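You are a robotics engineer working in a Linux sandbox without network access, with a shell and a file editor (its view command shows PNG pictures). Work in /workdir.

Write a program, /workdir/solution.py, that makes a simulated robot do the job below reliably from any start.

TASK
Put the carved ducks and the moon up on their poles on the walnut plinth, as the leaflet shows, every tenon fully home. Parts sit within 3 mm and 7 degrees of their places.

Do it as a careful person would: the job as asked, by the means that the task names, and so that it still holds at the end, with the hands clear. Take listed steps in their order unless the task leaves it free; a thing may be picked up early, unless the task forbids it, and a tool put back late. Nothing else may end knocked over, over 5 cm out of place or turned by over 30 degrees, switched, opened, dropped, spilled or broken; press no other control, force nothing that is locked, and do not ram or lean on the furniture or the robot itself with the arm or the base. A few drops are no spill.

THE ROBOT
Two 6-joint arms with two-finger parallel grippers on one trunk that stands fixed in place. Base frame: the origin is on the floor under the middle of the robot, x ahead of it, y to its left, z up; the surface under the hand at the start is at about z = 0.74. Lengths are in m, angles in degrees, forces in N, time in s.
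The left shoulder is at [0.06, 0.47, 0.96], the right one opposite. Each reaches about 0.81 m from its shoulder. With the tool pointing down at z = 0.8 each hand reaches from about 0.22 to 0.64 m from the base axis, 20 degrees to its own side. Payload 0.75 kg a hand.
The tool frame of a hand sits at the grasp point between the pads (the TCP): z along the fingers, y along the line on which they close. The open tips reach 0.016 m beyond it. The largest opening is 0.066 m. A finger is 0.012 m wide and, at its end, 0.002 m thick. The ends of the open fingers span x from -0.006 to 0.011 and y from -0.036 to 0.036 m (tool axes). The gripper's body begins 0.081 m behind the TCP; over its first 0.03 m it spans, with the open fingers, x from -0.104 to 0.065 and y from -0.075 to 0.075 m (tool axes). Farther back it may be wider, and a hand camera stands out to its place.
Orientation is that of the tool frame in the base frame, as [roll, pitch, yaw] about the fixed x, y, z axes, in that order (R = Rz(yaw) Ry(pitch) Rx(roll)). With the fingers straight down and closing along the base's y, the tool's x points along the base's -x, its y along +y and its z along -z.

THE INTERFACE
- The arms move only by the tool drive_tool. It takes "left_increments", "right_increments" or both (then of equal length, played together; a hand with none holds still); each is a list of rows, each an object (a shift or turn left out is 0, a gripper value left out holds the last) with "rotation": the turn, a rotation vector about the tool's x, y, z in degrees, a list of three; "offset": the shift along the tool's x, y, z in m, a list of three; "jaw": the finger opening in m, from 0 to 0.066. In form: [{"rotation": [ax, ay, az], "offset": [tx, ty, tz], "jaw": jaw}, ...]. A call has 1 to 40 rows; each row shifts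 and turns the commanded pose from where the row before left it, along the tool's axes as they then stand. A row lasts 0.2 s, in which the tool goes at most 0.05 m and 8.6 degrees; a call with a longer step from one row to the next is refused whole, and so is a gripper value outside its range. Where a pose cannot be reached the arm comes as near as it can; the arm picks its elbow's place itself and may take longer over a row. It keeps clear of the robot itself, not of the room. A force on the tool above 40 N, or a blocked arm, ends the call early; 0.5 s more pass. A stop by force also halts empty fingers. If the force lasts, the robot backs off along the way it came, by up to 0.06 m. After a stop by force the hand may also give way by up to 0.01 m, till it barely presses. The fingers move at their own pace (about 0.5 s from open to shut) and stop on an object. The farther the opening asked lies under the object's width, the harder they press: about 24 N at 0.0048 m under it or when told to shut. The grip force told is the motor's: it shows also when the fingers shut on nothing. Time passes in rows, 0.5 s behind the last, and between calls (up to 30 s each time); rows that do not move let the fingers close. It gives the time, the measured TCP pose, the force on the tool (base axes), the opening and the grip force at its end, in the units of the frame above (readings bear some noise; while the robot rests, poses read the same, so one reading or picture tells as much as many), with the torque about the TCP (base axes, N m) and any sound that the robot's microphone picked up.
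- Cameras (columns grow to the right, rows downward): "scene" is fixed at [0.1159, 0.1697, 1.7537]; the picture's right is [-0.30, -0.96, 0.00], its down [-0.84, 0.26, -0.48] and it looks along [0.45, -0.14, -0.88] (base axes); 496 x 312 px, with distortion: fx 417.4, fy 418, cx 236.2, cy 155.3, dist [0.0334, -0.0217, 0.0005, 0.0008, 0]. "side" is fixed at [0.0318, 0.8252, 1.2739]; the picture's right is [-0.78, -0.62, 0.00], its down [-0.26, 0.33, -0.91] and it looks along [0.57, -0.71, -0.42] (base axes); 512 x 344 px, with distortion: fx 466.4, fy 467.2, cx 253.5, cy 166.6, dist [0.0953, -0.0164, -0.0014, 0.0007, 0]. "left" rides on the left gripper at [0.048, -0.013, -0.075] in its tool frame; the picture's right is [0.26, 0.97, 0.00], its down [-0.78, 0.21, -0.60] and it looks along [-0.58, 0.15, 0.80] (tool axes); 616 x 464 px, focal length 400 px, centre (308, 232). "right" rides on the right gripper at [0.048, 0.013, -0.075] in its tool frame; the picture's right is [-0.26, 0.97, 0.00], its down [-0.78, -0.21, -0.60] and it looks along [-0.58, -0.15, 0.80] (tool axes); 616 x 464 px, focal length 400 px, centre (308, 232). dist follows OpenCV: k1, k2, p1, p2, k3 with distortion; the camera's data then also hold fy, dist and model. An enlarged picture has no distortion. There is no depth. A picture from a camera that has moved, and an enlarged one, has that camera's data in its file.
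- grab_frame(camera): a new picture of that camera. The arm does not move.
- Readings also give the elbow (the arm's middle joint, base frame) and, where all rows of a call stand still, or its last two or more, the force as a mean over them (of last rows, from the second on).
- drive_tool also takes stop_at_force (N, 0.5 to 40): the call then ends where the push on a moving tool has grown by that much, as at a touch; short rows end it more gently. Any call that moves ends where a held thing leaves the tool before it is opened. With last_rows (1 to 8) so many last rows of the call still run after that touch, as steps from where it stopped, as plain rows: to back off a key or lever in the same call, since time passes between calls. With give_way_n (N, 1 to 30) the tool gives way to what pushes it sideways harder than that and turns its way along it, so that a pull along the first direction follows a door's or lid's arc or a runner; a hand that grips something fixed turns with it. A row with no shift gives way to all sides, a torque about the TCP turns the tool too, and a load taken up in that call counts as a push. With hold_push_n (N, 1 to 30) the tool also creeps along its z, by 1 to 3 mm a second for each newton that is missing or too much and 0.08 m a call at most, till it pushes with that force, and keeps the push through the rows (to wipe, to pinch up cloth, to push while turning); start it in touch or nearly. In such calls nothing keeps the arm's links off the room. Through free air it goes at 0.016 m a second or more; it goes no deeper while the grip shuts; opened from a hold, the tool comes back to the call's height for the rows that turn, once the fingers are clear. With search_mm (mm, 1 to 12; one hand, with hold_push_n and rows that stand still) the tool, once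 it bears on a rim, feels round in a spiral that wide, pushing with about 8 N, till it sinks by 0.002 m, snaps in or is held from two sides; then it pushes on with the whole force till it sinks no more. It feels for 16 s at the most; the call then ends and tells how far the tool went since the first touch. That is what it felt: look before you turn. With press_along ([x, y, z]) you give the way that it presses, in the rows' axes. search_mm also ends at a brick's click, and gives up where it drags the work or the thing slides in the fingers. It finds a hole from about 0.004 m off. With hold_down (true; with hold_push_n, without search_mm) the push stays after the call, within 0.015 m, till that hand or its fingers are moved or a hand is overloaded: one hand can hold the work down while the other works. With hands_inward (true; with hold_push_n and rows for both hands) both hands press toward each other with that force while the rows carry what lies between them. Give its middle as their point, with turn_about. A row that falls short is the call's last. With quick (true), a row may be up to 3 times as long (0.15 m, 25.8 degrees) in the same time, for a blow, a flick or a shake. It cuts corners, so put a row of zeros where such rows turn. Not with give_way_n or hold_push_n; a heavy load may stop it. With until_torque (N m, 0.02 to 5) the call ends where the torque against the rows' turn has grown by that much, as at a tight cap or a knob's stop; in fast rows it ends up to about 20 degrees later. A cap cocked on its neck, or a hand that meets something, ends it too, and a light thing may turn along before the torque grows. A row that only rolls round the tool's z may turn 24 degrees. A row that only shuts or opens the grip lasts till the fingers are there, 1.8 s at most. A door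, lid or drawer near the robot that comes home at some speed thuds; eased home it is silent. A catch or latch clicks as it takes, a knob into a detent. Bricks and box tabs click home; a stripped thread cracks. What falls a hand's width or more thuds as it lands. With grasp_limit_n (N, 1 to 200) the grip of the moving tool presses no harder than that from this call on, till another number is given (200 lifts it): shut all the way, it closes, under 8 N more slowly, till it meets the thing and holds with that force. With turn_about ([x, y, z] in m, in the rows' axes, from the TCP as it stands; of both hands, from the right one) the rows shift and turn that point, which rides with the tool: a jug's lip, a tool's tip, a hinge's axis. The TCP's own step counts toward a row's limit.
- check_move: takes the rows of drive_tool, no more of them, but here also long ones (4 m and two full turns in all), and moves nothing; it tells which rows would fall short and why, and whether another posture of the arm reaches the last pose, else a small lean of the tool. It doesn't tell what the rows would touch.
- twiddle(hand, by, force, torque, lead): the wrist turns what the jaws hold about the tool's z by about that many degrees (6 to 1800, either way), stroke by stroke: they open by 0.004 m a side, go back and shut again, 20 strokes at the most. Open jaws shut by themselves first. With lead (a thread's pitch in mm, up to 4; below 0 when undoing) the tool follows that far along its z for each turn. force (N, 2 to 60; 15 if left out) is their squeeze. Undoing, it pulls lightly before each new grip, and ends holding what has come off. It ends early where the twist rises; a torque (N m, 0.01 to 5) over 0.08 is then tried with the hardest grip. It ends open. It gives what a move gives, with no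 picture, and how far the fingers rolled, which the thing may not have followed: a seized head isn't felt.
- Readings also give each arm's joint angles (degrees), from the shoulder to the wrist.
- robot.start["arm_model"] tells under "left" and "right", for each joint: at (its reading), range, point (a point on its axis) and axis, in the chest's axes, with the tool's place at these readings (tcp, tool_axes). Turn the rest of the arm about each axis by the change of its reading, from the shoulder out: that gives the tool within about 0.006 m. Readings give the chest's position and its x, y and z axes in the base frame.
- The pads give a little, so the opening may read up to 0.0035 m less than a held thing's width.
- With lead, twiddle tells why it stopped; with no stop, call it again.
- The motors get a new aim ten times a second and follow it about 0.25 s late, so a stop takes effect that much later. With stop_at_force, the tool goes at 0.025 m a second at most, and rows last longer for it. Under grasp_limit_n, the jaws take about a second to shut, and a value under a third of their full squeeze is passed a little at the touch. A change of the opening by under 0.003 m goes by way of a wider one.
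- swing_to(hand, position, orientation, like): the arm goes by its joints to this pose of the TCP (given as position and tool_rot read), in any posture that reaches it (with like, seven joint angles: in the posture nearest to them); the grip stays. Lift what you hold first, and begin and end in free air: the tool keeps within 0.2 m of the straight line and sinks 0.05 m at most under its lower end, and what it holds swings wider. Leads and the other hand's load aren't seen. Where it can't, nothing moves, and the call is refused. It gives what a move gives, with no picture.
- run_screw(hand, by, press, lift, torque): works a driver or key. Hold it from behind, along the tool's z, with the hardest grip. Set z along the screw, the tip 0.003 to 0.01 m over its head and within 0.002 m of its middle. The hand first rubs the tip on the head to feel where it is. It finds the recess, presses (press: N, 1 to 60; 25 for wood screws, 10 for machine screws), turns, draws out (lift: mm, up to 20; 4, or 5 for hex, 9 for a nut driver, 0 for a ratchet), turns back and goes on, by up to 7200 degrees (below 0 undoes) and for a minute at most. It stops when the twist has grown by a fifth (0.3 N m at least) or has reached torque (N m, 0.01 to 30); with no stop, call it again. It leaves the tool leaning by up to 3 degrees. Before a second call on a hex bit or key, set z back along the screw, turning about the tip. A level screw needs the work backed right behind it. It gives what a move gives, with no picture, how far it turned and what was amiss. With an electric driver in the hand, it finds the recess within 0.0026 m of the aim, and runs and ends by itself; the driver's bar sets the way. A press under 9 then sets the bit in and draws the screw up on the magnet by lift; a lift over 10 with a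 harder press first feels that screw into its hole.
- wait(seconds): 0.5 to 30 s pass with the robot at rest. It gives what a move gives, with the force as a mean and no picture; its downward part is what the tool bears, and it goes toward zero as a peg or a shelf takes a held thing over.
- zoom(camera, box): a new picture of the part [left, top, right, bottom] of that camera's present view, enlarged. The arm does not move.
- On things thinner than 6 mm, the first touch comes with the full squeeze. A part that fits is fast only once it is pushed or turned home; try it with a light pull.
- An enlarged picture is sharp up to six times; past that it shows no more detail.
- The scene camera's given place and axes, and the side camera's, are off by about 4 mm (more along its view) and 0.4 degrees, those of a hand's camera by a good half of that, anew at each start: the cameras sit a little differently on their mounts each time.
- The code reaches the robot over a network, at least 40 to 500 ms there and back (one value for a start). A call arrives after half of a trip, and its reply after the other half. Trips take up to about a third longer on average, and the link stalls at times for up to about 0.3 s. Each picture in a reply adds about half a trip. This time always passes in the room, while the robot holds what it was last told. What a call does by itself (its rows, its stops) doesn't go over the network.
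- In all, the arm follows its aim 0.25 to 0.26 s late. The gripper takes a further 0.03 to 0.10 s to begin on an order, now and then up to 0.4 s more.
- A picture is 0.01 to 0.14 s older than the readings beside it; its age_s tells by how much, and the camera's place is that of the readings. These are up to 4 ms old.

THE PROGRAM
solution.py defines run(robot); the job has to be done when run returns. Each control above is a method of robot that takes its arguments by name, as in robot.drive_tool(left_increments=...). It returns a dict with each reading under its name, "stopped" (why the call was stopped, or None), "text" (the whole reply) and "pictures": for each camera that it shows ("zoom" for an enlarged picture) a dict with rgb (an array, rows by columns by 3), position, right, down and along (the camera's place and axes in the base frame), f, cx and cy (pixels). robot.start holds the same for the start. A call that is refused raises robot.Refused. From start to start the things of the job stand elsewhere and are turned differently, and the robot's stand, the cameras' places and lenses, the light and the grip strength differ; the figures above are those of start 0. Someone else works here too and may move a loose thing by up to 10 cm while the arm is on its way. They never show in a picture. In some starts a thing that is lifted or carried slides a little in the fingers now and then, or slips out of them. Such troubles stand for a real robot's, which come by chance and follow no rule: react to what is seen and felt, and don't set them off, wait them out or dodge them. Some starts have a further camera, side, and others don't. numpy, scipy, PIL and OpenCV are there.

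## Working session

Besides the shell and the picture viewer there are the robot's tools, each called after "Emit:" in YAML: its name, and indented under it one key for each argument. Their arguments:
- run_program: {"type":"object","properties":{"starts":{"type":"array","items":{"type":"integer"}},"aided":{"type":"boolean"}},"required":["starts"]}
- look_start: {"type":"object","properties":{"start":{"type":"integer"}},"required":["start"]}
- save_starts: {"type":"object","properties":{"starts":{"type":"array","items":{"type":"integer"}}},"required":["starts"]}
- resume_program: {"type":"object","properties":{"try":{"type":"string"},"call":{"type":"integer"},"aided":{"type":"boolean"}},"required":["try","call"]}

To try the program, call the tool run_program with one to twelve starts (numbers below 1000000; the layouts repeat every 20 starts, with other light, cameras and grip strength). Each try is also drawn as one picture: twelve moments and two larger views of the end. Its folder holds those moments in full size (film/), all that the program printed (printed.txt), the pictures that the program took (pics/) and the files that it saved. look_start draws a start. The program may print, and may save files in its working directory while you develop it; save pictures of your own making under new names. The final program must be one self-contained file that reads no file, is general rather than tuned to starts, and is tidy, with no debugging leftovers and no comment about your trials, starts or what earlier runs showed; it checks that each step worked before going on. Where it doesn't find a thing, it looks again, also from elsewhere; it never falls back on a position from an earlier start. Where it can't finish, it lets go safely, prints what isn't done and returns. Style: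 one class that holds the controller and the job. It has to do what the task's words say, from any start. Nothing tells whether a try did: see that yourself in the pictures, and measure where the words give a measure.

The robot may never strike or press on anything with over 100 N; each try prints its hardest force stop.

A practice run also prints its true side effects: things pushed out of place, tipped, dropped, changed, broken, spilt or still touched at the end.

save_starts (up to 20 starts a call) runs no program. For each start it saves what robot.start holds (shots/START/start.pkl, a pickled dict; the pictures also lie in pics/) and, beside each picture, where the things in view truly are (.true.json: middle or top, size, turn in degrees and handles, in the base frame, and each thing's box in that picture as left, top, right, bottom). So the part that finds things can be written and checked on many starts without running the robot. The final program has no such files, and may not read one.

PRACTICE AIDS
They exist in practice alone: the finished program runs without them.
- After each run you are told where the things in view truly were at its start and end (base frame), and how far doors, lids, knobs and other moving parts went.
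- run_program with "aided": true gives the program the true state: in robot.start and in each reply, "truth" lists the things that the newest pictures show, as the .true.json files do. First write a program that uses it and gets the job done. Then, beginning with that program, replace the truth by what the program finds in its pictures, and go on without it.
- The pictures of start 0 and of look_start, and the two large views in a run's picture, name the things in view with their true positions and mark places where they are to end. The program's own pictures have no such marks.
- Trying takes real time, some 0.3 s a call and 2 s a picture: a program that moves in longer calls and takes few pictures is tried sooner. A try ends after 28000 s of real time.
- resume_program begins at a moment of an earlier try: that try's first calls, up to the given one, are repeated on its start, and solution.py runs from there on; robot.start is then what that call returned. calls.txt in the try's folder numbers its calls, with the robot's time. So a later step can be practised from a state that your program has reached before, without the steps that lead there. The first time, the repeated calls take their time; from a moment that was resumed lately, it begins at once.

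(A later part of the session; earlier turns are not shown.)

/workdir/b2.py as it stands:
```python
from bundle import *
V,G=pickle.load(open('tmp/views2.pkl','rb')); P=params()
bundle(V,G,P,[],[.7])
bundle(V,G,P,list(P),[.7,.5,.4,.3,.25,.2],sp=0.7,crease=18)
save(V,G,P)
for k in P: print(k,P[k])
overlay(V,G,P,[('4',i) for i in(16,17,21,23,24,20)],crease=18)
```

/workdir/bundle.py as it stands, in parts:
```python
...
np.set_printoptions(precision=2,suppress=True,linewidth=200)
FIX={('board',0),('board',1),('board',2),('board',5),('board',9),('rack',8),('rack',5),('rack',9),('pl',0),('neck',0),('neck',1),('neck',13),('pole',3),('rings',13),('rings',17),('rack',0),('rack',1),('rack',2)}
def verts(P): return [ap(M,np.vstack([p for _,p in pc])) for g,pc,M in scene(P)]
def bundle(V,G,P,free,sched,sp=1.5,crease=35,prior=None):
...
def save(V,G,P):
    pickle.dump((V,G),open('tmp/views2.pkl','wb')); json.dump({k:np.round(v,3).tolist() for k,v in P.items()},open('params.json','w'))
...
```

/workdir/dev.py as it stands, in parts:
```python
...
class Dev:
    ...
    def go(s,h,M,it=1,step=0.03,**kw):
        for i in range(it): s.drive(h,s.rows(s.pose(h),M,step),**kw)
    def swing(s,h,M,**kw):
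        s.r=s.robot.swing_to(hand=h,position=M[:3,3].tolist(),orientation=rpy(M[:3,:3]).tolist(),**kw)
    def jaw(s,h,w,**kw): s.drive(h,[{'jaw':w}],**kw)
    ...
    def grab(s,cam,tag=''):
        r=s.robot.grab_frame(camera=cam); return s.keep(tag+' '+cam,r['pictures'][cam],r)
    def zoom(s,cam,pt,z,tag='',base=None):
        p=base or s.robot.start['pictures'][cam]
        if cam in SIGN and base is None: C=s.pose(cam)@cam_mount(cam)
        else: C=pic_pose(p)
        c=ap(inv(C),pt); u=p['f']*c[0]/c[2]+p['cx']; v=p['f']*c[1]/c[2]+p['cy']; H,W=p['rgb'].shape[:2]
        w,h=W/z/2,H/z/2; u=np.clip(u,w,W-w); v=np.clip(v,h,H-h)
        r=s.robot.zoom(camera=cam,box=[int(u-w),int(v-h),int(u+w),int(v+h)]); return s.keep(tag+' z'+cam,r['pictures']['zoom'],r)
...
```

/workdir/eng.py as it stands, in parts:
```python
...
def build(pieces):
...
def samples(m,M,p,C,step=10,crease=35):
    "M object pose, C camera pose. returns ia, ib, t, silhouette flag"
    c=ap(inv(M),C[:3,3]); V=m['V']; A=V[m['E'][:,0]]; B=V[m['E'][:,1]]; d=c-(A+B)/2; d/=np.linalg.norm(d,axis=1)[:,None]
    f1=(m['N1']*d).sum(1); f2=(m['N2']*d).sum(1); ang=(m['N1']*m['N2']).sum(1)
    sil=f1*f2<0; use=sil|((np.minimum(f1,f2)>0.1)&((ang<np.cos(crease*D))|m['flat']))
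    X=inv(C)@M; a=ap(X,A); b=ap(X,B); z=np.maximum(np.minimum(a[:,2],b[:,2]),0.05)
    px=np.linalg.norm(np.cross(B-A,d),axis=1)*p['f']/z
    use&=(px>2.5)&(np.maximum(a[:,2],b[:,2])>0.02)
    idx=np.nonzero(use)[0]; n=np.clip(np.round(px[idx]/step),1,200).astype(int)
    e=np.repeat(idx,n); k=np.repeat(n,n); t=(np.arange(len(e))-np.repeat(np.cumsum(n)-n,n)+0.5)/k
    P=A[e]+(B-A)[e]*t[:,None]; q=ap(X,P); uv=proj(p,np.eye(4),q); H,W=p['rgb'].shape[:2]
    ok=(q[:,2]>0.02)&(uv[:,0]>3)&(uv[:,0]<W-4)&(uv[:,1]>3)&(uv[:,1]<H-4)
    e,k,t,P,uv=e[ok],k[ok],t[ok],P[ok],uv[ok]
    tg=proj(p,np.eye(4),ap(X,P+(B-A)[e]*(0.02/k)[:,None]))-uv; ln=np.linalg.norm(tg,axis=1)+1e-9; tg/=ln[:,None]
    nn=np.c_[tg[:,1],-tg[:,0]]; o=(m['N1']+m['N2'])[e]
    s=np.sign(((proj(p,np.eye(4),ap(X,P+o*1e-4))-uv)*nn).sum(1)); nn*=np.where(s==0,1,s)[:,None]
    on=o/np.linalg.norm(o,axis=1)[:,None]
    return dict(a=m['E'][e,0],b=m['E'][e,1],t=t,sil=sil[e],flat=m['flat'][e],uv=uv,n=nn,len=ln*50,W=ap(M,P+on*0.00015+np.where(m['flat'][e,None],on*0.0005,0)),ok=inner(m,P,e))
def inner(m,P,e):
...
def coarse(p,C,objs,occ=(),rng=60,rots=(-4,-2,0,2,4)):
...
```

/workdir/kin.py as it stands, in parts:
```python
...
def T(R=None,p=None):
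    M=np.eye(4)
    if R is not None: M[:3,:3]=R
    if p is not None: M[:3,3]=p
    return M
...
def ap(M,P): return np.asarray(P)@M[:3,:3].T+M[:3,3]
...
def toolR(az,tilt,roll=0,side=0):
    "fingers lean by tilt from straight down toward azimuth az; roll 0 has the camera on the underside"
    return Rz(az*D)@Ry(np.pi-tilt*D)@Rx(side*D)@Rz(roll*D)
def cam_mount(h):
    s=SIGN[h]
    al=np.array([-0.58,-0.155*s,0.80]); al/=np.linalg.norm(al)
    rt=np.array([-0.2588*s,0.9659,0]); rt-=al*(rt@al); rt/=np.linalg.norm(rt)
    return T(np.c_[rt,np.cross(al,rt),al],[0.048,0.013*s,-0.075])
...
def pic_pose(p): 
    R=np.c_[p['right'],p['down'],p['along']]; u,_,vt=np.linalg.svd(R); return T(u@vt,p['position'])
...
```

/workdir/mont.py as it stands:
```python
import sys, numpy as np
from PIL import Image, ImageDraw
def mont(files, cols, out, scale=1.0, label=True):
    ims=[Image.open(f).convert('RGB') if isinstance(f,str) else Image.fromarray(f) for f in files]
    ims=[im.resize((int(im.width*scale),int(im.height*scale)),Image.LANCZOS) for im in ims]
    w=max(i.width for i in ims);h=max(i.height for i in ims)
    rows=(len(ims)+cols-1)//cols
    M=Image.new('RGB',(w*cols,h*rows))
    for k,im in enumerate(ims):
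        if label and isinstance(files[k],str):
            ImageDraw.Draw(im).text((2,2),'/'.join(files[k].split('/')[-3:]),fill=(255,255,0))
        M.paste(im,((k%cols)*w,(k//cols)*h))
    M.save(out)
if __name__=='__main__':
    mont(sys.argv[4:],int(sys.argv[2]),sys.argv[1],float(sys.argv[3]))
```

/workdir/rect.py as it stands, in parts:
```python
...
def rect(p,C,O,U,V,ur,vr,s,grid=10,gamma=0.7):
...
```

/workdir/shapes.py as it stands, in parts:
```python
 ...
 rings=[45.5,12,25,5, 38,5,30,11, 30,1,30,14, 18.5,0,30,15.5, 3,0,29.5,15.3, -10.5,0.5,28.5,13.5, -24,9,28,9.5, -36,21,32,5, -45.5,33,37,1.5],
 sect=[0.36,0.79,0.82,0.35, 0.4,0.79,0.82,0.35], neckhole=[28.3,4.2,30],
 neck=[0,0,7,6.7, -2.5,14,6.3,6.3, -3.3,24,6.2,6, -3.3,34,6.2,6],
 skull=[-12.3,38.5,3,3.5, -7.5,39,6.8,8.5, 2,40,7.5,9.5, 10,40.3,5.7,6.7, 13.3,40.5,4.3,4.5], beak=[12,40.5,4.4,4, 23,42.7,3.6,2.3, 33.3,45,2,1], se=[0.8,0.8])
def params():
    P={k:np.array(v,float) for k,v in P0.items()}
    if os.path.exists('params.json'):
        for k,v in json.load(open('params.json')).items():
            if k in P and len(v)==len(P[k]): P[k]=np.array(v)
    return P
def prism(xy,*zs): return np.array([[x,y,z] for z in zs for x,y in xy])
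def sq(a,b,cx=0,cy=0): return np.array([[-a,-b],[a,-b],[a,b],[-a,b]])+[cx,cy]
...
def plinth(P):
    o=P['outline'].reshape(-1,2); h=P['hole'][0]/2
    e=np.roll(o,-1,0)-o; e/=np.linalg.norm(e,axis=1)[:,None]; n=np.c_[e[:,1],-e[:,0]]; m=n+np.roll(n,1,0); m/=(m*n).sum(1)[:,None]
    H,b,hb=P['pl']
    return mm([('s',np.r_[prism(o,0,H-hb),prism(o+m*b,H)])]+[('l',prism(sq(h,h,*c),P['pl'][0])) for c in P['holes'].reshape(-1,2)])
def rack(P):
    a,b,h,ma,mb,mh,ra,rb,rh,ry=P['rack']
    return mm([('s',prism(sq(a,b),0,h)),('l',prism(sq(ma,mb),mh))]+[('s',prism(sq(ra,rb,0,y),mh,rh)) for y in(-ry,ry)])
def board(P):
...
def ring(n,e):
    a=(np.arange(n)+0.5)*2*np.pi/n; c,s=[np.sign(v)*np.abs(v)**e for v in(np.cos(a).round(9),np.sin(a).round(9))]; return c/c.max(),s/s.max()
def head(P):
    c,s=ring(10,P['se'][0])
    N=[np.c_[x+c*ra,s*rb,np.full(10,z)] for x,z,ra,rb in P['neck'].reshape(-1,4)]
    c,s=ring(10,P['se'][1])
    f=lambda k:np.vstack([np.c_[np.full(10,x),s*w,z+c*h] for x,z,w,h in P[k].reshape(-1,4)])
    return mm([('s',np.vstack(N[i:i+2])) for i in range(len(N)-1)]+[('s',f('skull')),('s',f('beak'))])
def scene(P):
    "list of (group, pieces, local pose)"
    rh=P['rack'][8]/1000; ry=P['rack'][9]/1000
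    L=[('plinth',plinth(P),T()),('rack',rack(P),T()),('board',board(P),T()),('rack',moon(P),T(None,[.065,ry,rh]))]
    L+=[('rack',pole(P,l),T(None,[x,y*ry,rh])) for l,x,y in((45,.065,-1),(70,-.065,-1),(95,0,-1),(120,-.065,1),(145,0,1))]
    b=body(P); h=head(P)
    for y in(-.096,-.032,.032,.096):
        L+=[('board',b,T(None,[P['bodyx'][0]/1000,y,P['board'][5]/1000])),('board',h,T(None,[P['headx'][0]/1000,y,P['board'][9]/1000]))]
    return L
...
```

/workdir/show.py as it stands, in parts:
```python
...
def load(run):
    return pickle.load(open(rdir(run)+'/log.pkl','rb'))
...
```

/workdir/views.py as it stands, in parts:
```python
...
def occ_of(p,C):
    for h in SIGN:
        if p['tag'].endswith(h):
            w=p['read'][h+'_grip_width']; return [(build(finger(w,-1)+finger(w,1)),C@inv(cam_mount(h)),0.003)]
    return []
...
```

View /workdir/tmp/a.png

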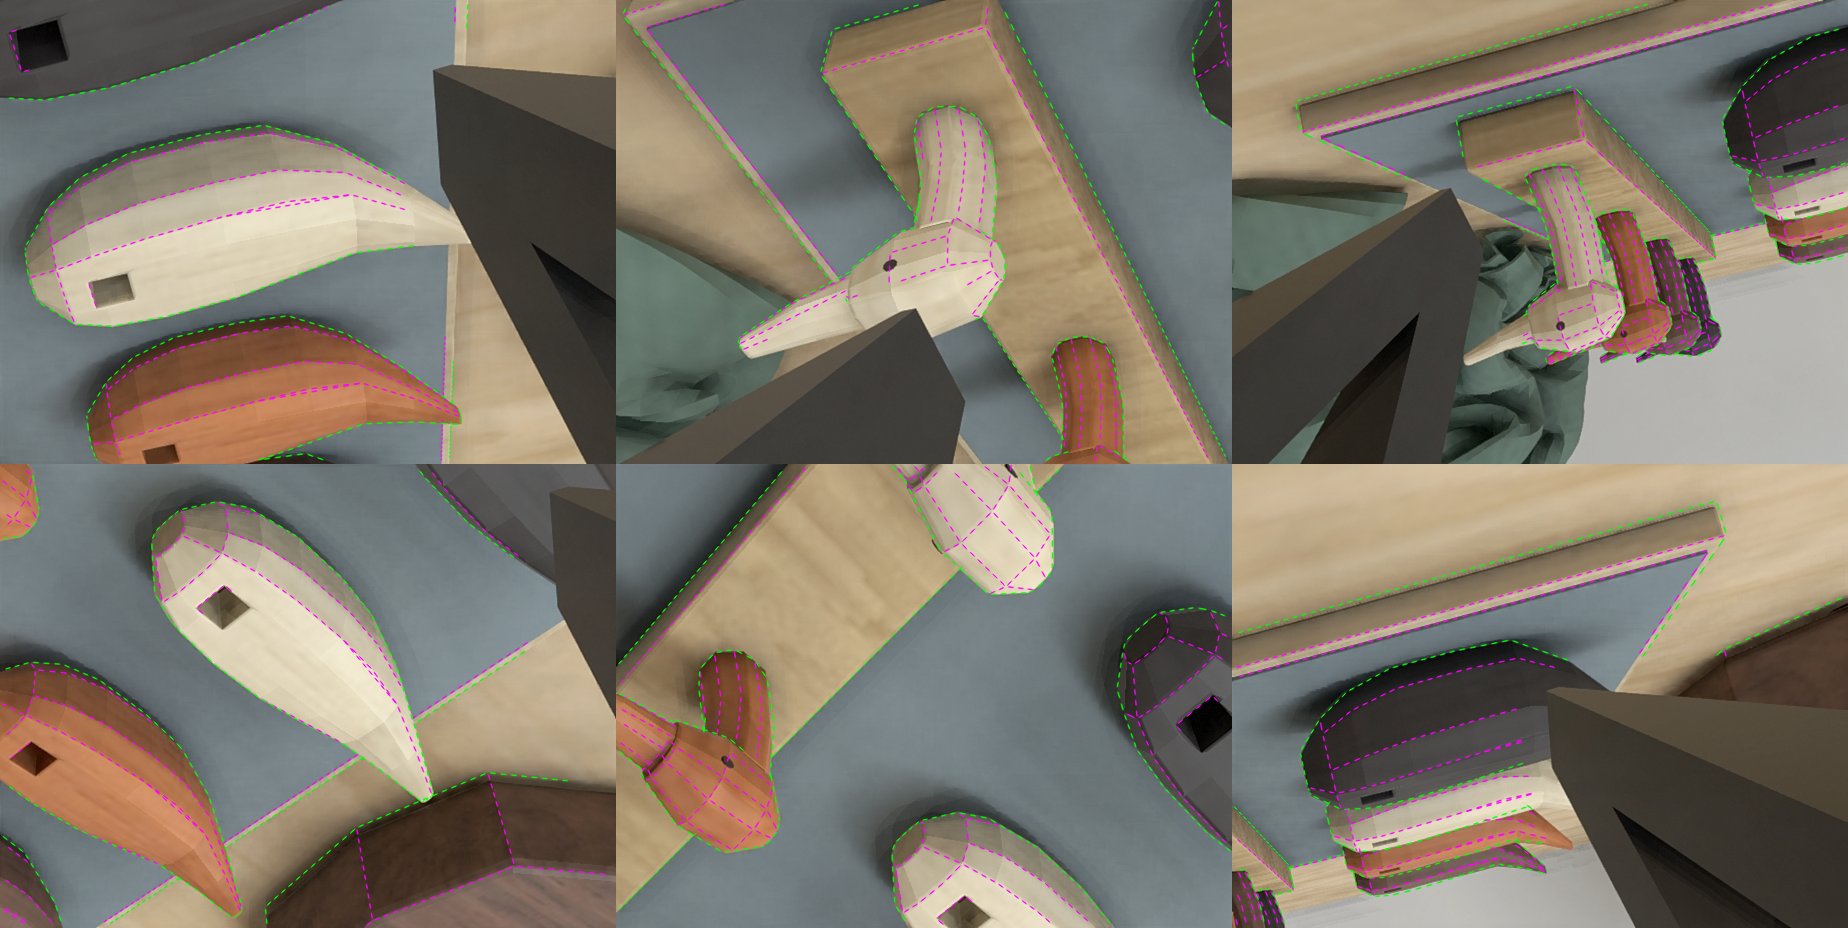

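```bash
cd /workdir; python3 - <<'EOF'
import json
s=open('shapes.py').read()
s=s.replace("a=(np.arange(n)+0.5)*2*np.pi/n","a=(np.arange(n))*2*np.pi/n").replace("ring(10,","ring(8,").replace("np.full(10,","np.full(8,")
s=s.replace("se=[0.8,0.8])","se=[0.8,0.8], floor=[1,1,1], foot=[9])")
s=s.replace("prism(o,0,H-hb)","prism(o,P['floor'][0],H-hb)")
s=s.replace("prism(sq(a,b),0,h)),('l',prism(sq(ma,mb),mh))]+","prism(sq(a,b),P['floor'][1],h)),('l',prism(sq(ma,mb),mh))]+").replace("prism(sq(a,b),0,h))","prism(sq(a,b),P['floor'][2],h))")
s=s.replace("y,P['board'][5]/1000])","y,.009])")
open('shapes.py','w').write(s)
s=open('bundle.py').read()
s=s.replace("('board',2),('board',5),","").replace("('rack',5),","").replace(",('rack',2)}",",('pole',4),('pole',5),('neckhole',2)}")
open('bundle.py','w').write(s)
s=open('eng.py').read()
s=s.replace("on*0.0005,0)","on*0.002,0)")
open('eng.py','w').write(s)
P=json.load(open('params.json')); P['pole']=[8,2.5,5,14,1.5,2]; P['neckhole']=[28.5,4.2,29.5]; P['pl']=[37,1.5,1.5]
P['neck']=[0,0,7,7, -2.9,14.3,6.7,6.8, -3.2,24,6.6,6.6, -3.2,34,6.6,6.6]; P['board'][2]=8.5; P['board'][5]=9.7
json.dump(P,open('params.json','w'))
s=open('b2.py').read().replace("[.7,.5,.4,.3,.25,.2],sp=0.7,crease=18)","[.5,.4,.3,.25],sp=0.7,crease=18)\nimport bundle as B; B.FIX.discard(('neckhole',2))\nbundle(V,G,P,list(P),[.25,.2,.2],sp=0.7,crease=18)")
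open('b2.py','w').write(s)
EOF
time python3 b2.py; cat > solution.py <<'EOF'
import sys; sys.path.insert(0,'/workdir')
from dev import *
def run(robot):
    d=Dev(robot)
    d.swing('right',T(toolR(0,0),[0.3,-0.35,1.0]))
    for az,tilt,roll,jaw in((0,20,0,.066),(-38,20,0,.066),(-38,20,0,.016),(52,10,0,.016),(52,10,0,.066),(0,20,0,.031)):
        M=T(toolR(az,tilt,roll),[0.42,0.2,0.93]); d.jaw('left',jaw); d.go('left',M,2)
        d.grab('left'); d.zoom('side',ap(M,[-0.02,0,-0.08]),2.6); d.zoom('scene',ap(M,[-0.02,0,-0.08]),3)
    d.save()
EOF
```

```text
0.7 35219 0.7478568084658742
0.5 40456 0.7216530869227656
0.4 40314 0.7086076598861218
0.3 39964 0.683375849079059
0.25 38287 0.665563520272745
0.25 38260 0.667811064286235
0.2 38086 0.6540732675876583
0.2 40893 0.6291413934164126
outline [-133.75   64.21  129.38   64.21  147.42   55.1   152.18    8.77  139.14  -32.62   99.87  -56.      0.65  -63.76  -93.63  -58.1  -137.98  -35.82 -152.      1.7  -149.11   53.72]
pl [37.    1.39  0.8 ]
hole [10.3]
holes [-114.84   34.96    0.29   35.02  115.25   35.    -71.68  -29.01   72.28  -28.93]
rack [95.   80.    7.41 91.92 77.08  9.91 84.78 15.93 25.   50.  ]
pole [ 7.92  2.5   5.   14.    1.5   2.  ]
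moon [25.72  8.77 23.28  2.28  1.44]
board [100.   127.5    7.43  96.99 124.63   9.14  50.01  15.78 114.71  23.  ]
bodyx [-44.77]
headx [50.18]
rings [ 45.69  12.71  23.     4.95  38.71   7.24  28.29  11.19  30.8    2.96  29.53  14.11  18.71   0.    29.43  15.61   1.35   0.    28.34  15.55 -11.27   0.63  27.05  13.95 -23.79   8.43  26.38  10.93
 -35.98  21.35  31.47   6.02 -45.26  33.63  37.01   2.01]
sect [0.37 0.8  0.9  0.39 0.4  0.78 0.99 0.52]
neckhole [28.71  4.17 28.1 ]
neck [ 0.    0.    6.89  6.92 -2.88 14.51  6.72  6.88 -3.16 23.88  6.77  6.42 -3.21 34.    6.58  7.16]
skull [-12.26  38.81   3.02   3.62  -6.88  38.75   7.43   8.83   3.    39.76   7.63   9.84  11.93  40.18   4.65   6.37  11.89  39.85   5.4    4.4 ]
beak [11.98 39.49  5.4   3.06 23.07 41.61  3.67  1.96 32.88 44.67  2.39  1.4 ]
se [0.94 0.77]
floor [-0.11  0.84  0.47]
foot [9.]
real	1m25.174s
user	1m16.641s
sys	0m22.131s
```

Emit:
run_program:
  starts: [8]

```text
start 8: the program ran to its end; ended at 36 s after 37 calls; force stops 0; side effects: none; picture: runs/006_start8/film.png
truly, at the start (base frame, m): walnut plinth middle [0.55, 0.13, 0.758], turned -90.0 degrees; shortest pole middle [0.526, 0.363, 0.787], turned -79.0 degrees; cherry duck body middle [0.587, -0.11, 0.767], turned -90.0 degrees; cherry duck head middle [0.523, -0.215, 0.781], turned -90.0 degrees; short pole middle [0.503, 0.491, 0.8], turned -79.0 degrees; black duck body middle [0.459, -0.11, 0.767], turned -90.0 degrees; black duck head middle [0.651, -0.215, 0.781], turned -90.0 degrees; middle pole middle [0.514, 0.427, 0.812], turned -79.0 degrees; pale duck body middle [0.523, -0.11, 0.767], turned -90.0 degrees; pale duck head middle [0.459, -0.215, 0.781], turned -90.0 degrees; long pole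 middle [0.601, 0.509, 0.825], turned -79.0 degrees; walnut duck body middle [0.651, -0.11, 0.767], turned -90.0 degrees; walnut duck head middle [0.587, -0.215, 0.781], turned -90.0 degrees; longest pole middle [0.613, 0.445, 0.837], turned -79.0 degrees; gilded moon middle [0.625, 0.382, 0.789], turned -79.0 degrees; duck board middle [0.555, -0.155, 0.751], turned -90.0 degrees
truly, at the end (base frame, m): walnut plinth middle [0.55, 0.13, 0.758], turned -90.0 degrees; shortest pole middle [0.526, 0.363, 0.787], turned -79.0 degrees; cherry duck body middle [0.587, -0.11, 0.767], turned -90.0 degrees; cherry duck head middle [0.523, -0.215, 0.781], turned -90.0 degrees; short pole middle [0.503, 0.491, 0.8], turned -79.0 degrees; black duck body middle [0.459, -0.11, 0.767], turned -90.0 degrees; black duck head middle [0.651, -0.215, 0.781], turned -90.0 degrees; middle pole middle [0.514, 0.427, 0.812], turned -79.0 degrees; pale duck body middle [0.523, -0.11, 0.767], turned -90.0 degrees; pale duck head middle [0.459, -0.215, 0.781], turned -90.0 degrees; long pole middle [0.601, 0.509, 0.825], turned -79.0 degrees; walnut duck body middle [0.651, -0.11, 0.767], turned -90.0 degrees; walnut duck head middle [0.587, -0.215, 0.781], turned -90.0 degrees; longest pole middle [0.613, 0.445, 0.837], turned -79.0 degrees; gilded moon middle [0.625, 0.382, 0.789], turned -79.0 degrees; pole board middle [0.564, 0.436, 0.757], turned -79.0 degrees
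pic 0  left
pic 1  zside
pic 2  zscene
pic 3  left
pic 4  zside
pic 5  zscene
pic 6  left
pic 7  zside
pic 8  zscene
pic 9  left
pic 10  zside
pic 11  zscene
pic 12  left
pic 13  zside
pic 14  zscene
pic 15  left
pic 16  zside
pic 17  zscene
```

View /workdir/tmp/a.png

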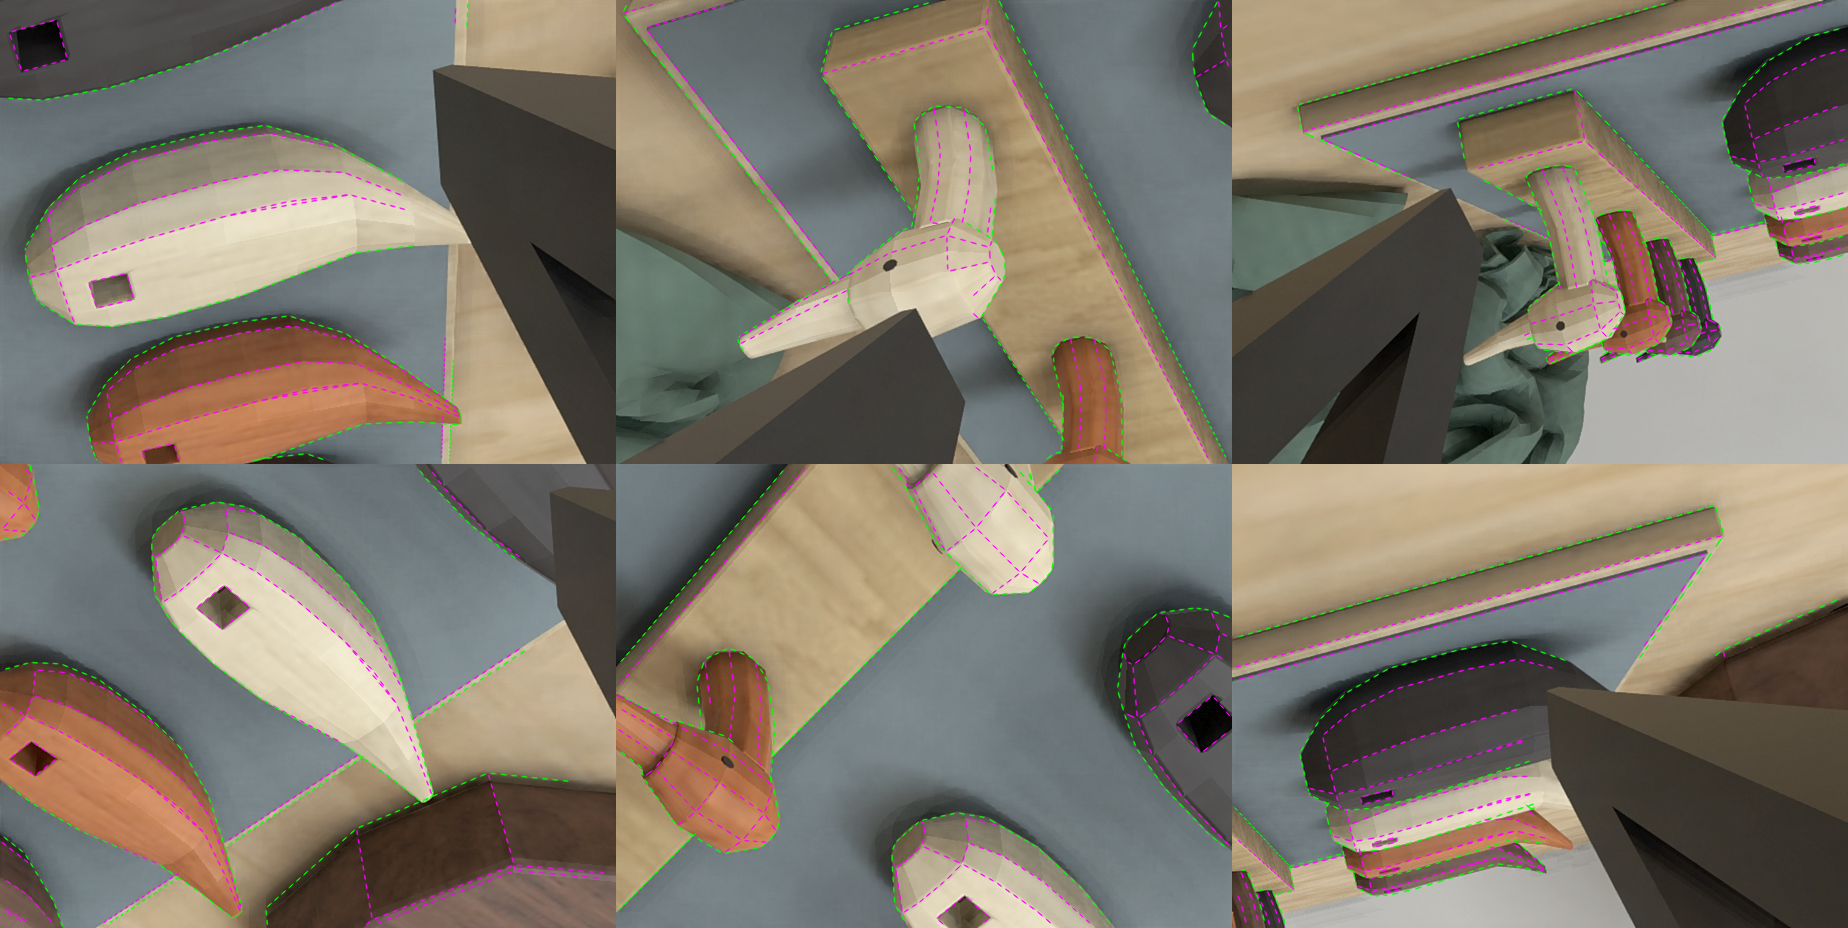

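```bash
cd /workdir; cat > grip.py <<'EOF'
from bundle import *; from rect import rect; from show import load
from mont import mont
L=load('6'); P=params(); st=8
V0,G=pickle.load(open('tmp/views2.pkl','rb'))
sc=scene(P); objs=[(build(pc),G[8][g]@M) for g,pc,M in sc]
Cside=[v for v in V0 if v['run']=='5_8'][1]['C']; Cscene=[v for v in V0 if v['run']=='5_8'][0]['C']
V=[]
for i in range(0,18,3):
    p=L[i]; C=coarse(p,pic_pose(p),objs,occ_of(p,pic_pose(p)),rng=50); V.append(dict(run='6',st=8,C=C,pics=[p],ids=[i]))
bundle(V,{8:G[8]},P,[],[4,3,2,1,.5])
ims=[]
for k,v in enumerate(V):
    E=inv(pic_pose(v['pics'][0]))@v['C']; print(E[:3,3]*1000,rv(E[:3,:3])/D)
    H=v['C']@inv(cam_mount('left')); v['H']=H
pickle.dump((V,Cside,Cscene),open('tmp/grip.pkl','wb'))
for k in(1,2,3,4):
    H=V[k]['H']; p=L[3*k+1]; print(ap(inv(H),Cside[:3,3]))
    ims.append(rect(p,Cside,H[:3,3],H[:3,0] if k<3 else H[:3,1],-H[:3,2],(-130,110),(-30,230),3.3,gamma=0.5))
mont(ims,2,'tmp/a.png',1)
EOF
python3 grip.py
```

```text
4 1509 0.8709364385251699
3 1495 0.8658391546431936
2 1493 0.861056735070804
1 1491 0.8327811977168446
0.5 1490 0.796270307182214
[ 2.55  6.64 -9.21] [ 1.07 -2.02 -2.08]
[-4.08  4.9  -7.64] [-1.72 -0.58 -1.61]
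[-6.91  9.04 -6.87] [-1.01 -0.21 -1.59]
[  2.4    4.93 -10.65] [ 2.49 -0.66 -0.59]
[ 4.22  4.73 -7.37] [ 2.69 -1.02 -0.89]
[ 0.94  6.24 -8.6 ] [ 1.03 -1.7  -1.99]
[ 0.49  0.56 -0.36]
[ 0.49  0.57 -0.35]
[-0.58  0.59 -0.08]
[-0.58  0.59 -0.1 ]
```

View /workdir/tmp/a.png

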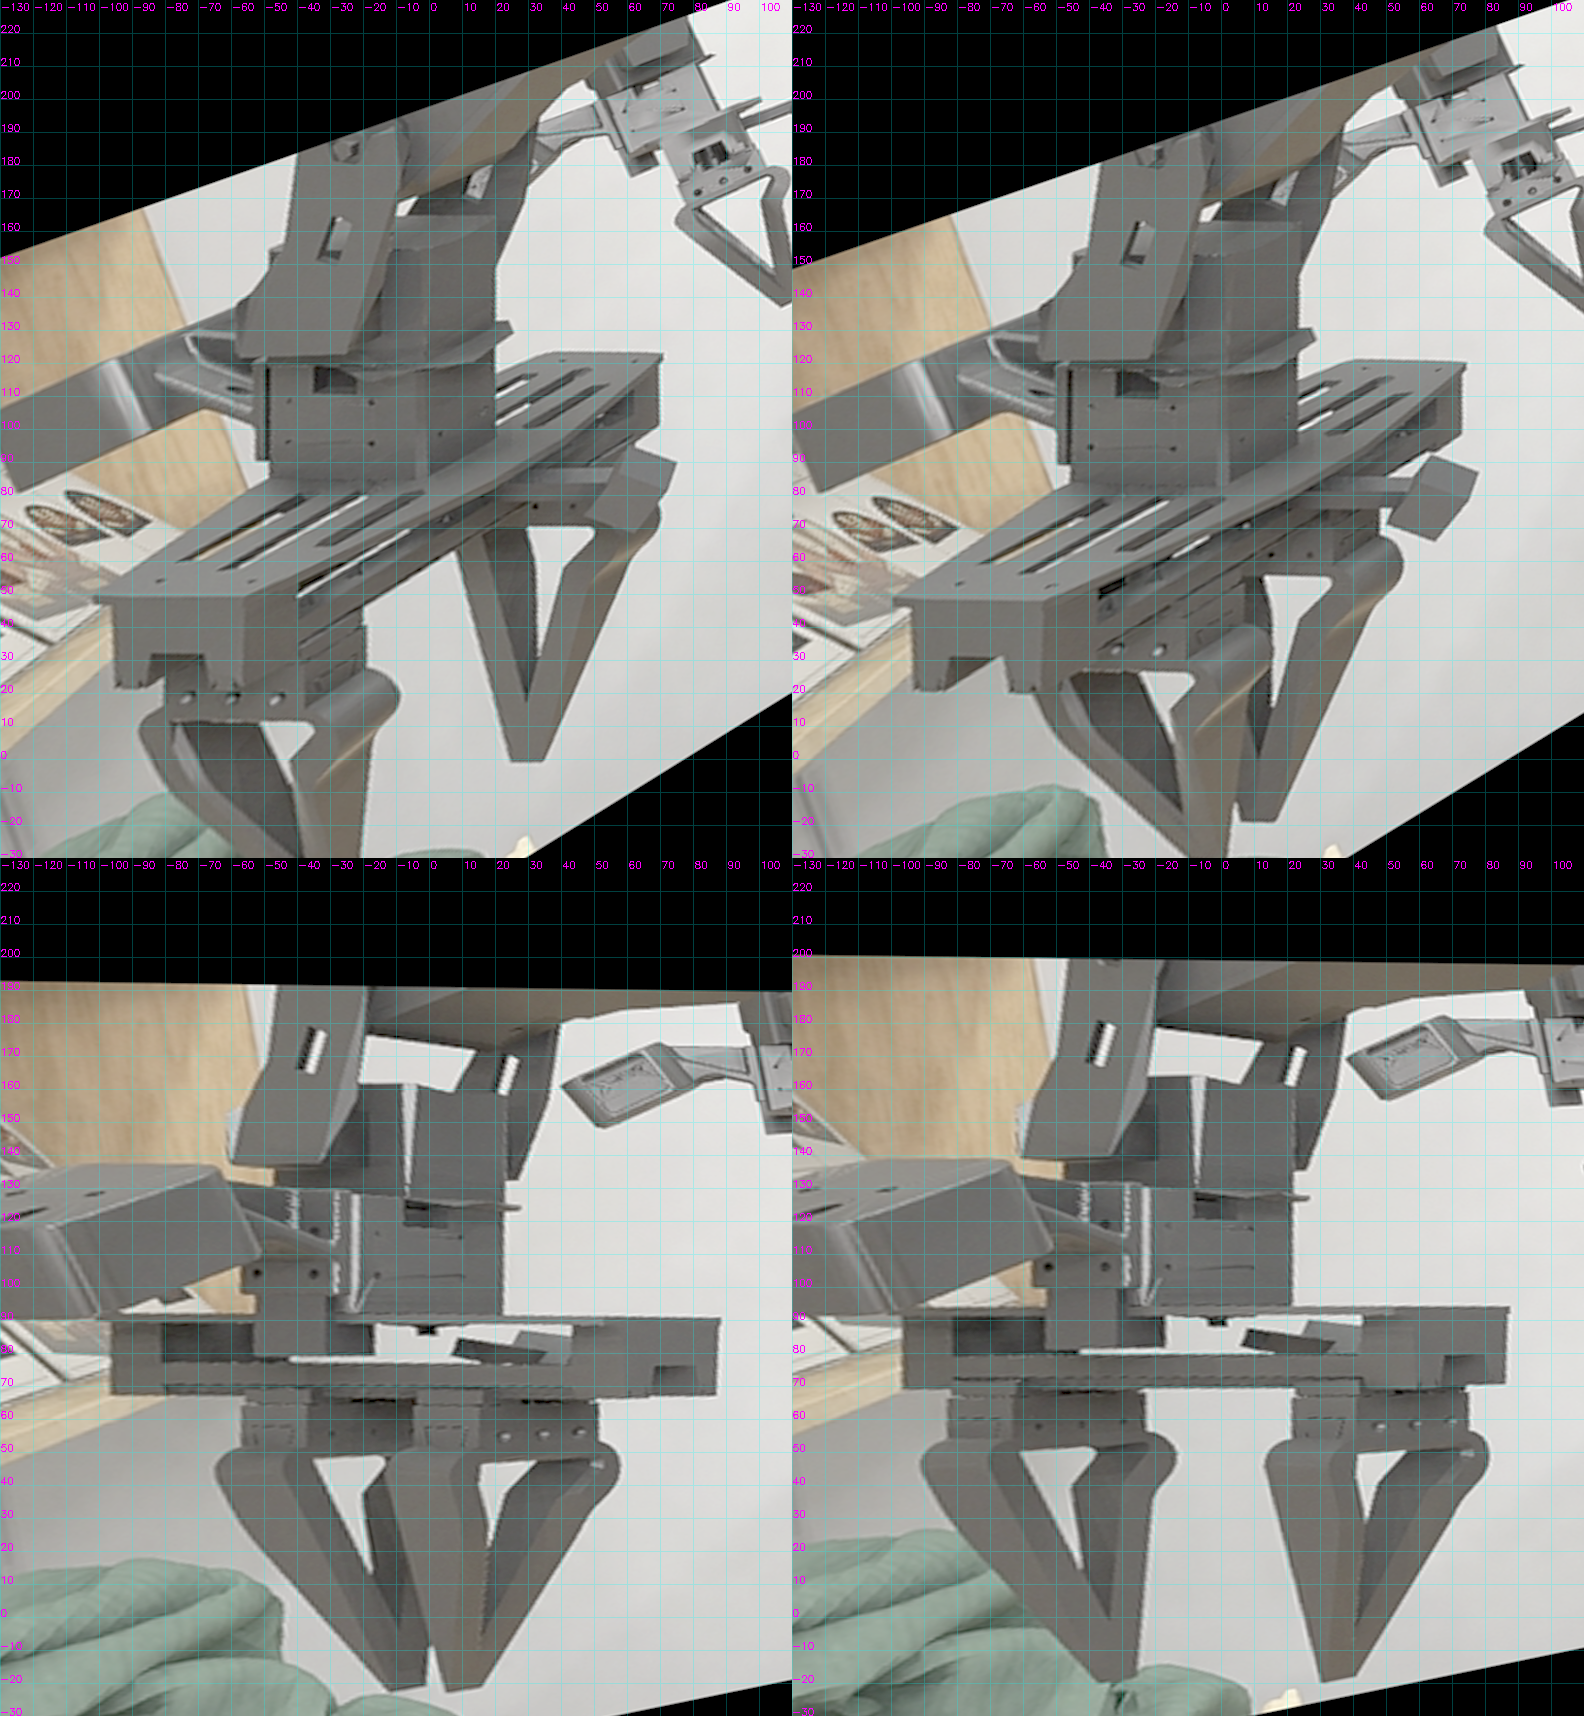

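```bash
cd /workdir; cat > solution.py <<'EOF'
import sys; sys.path.insert(0,'/workdir')
from dev import *
def run(robot):
    d=Dev(robot)
    d.swing('right',T(toolR(0,0),[0.3,-0.45,1.0]))
    for az,tilt,roll,jaw in((8,10,0,.066),(8,10,0,.016),(-82,10,0,.016),(-82,10,0,.04)):
        M=T(toolR(az,tilt,roll),[0.42,0.2,0.93]); d.jaw('left',jaw); d.go('left',M,2)
        d.grab('left'); d.zoom('side',ap(M,[-0.02,0,-0.11]),2.2); d.zoom('side',ap(M,[0,0,-0.03]),5)
    d.save()
EOF
```

```text
(no output)
```

Emit:
run_program:
  starts: [8]

```text
start 8: the program ran to its end; ended at 24 s after 25 calls; force stops 0; side effects: none; picture: runs/007_start8/film.png
truly, at the start (base frame, m): walnut plinth middle [0.55, 0.13, 0.758], turned -90.0 degrees; shortest pole middle [0.526, 0.363, 0.787], turned -79.0 degrees; cherry duck body middle [0.587, -0.11, 0.767], turned -90.0 degrees; cherry duck head middle [0.523, -0.215, 0.781], turned -90.0 degrees; short pole middle [0.503, 0.491, 0.8], turned -79.0 degrees; black duck body middle [0.459, -0.11, 0.767], turned -90.0 degrees; black duck head middle [0.651, -0.215, 0.781], turned -90.0 degrees; middle pole middle [0.514, 0.427, 0.812], turned -79.0 degrees; pale duck body middle [0.523, -0.11, 0.767], turned -90.0 degrees; pale duck head middle [0.459, -0.215, 0.781], turned -90.0 degrees; long pole middle [0.601, 0.509, 0.825], turned -79.0 degrees; walnut duck body middle [0.651, -0.11, 0.767], turned -90.0 degrees; walnut duck head middle [0.587, -0.215, 0.781], turned -90.0 degrees; longest pole middle [0.613, 0.445, 0.837], turned -79.0 degrees; gilded moon middle [0.625, 0.382, 0.789], turned -79.0 degrees; duck board middle [0.555, -0.155, 0.751], turned -90.0 degrees
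truly, at the end (base frame, m): walnut plinth middle [0.55, 0.13, 0.758], turned -90.0 degrees; shortest pole middle [0.526, 0.363, 0.787], turned -79.0 degrees; cherry duck body middle [0.587, -0.11, 0.767], turned -90.0 degrees; cherry duck head middle [0.523, -0.215, 0.781], turned -90.0 degrees; short pole middle [0.503, 0.491, 0.8], turned -79.0 degrees; black duck body middle [0.459, -0.11, 0.767], turned -90.0 degrees; black duck head middle [0.651, -0.215, 0.781], turned -90.0 degrees; middle pole middle [0.514, 0.427, 0.812], turned -79.0 degrees; pale duck body middle [0.523, -0.11, 0.767], turned -90.0 degrees; pale duck head middle [0.459, -0.215, 0.781], turned -90.0 degrees; long pole middle [0.601, 0.509, 0.825], turned -79.0 degrees; walnut duck body middle [0.651, -0.11, 0.767], turned -90.0 degrees; walnut duck head middle [0.587, -0.215, 0.781], turned -90.0 degrees; longest pole middle [0.613, 0.445, 0.837], turned -79.0 degrees; gilded moon middle [0.625, 0.382, 0.789], turned -79.0 degrees; pole board middle [0.564, 0.436, 0.757], turned -79.0 degrees
pic 0  left
pic 1  zside
pic 2  zside
pic 3  left
pic 4  zside
pic 5  zside
pic 6  left
pic 7  zside
pic 8  zside
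pic 9  left
pic 10  zside
pic 11  zside
```

```bash
cd /workdir; python3 - <<'EOF'
s=open('grip.py').read().replace("load('6')","load('7')").replace("range(0,18,3)","range(0,12,3)").replace("for k in(1,2,3,4):","for k in(1,3):").replace("H[:3,0] if k<3 else H[:3,1],-H[:3,2],(-130,110),(-30,230),3.3,gamma=0.5))","H[:3,0] if k<2 else H[:3,1],-H[:3,2],(-140,100),(-30,240),3.3,gamma=0.5))")
s=s.replace("mont(ims,2","for k in(1,3): H=V[k]['H']; ims.append(rect(L[3*k+2],Cside,H[:3,3],H[:3,0] if k<2 else H[:3,1],-H[:3,2],(-66,66),(-25,90),6,gamma=0.5))\nims=[ims[0],ims[1],ims[2],ims[3]]\nmont(ims,2")
open('grip.py','w').write(s)
EOF
python3 grip.py | tail -6
```

```text
[  0.68   7.99 -11.59] [ 1.66 -1.86 -1.68]
[ 1.86 10.86 -7.19] [ 2.37 -2.03 -1.53]
[-1.9   8.3  -5.95] [-2.23 -0.02 -0.78]
[-2.25  4.13 -4.91] [-2.76  0.06 -0.34]
[-0.01  0.81 -0.18]
[ 0.77 -0.01 -0.32]
```

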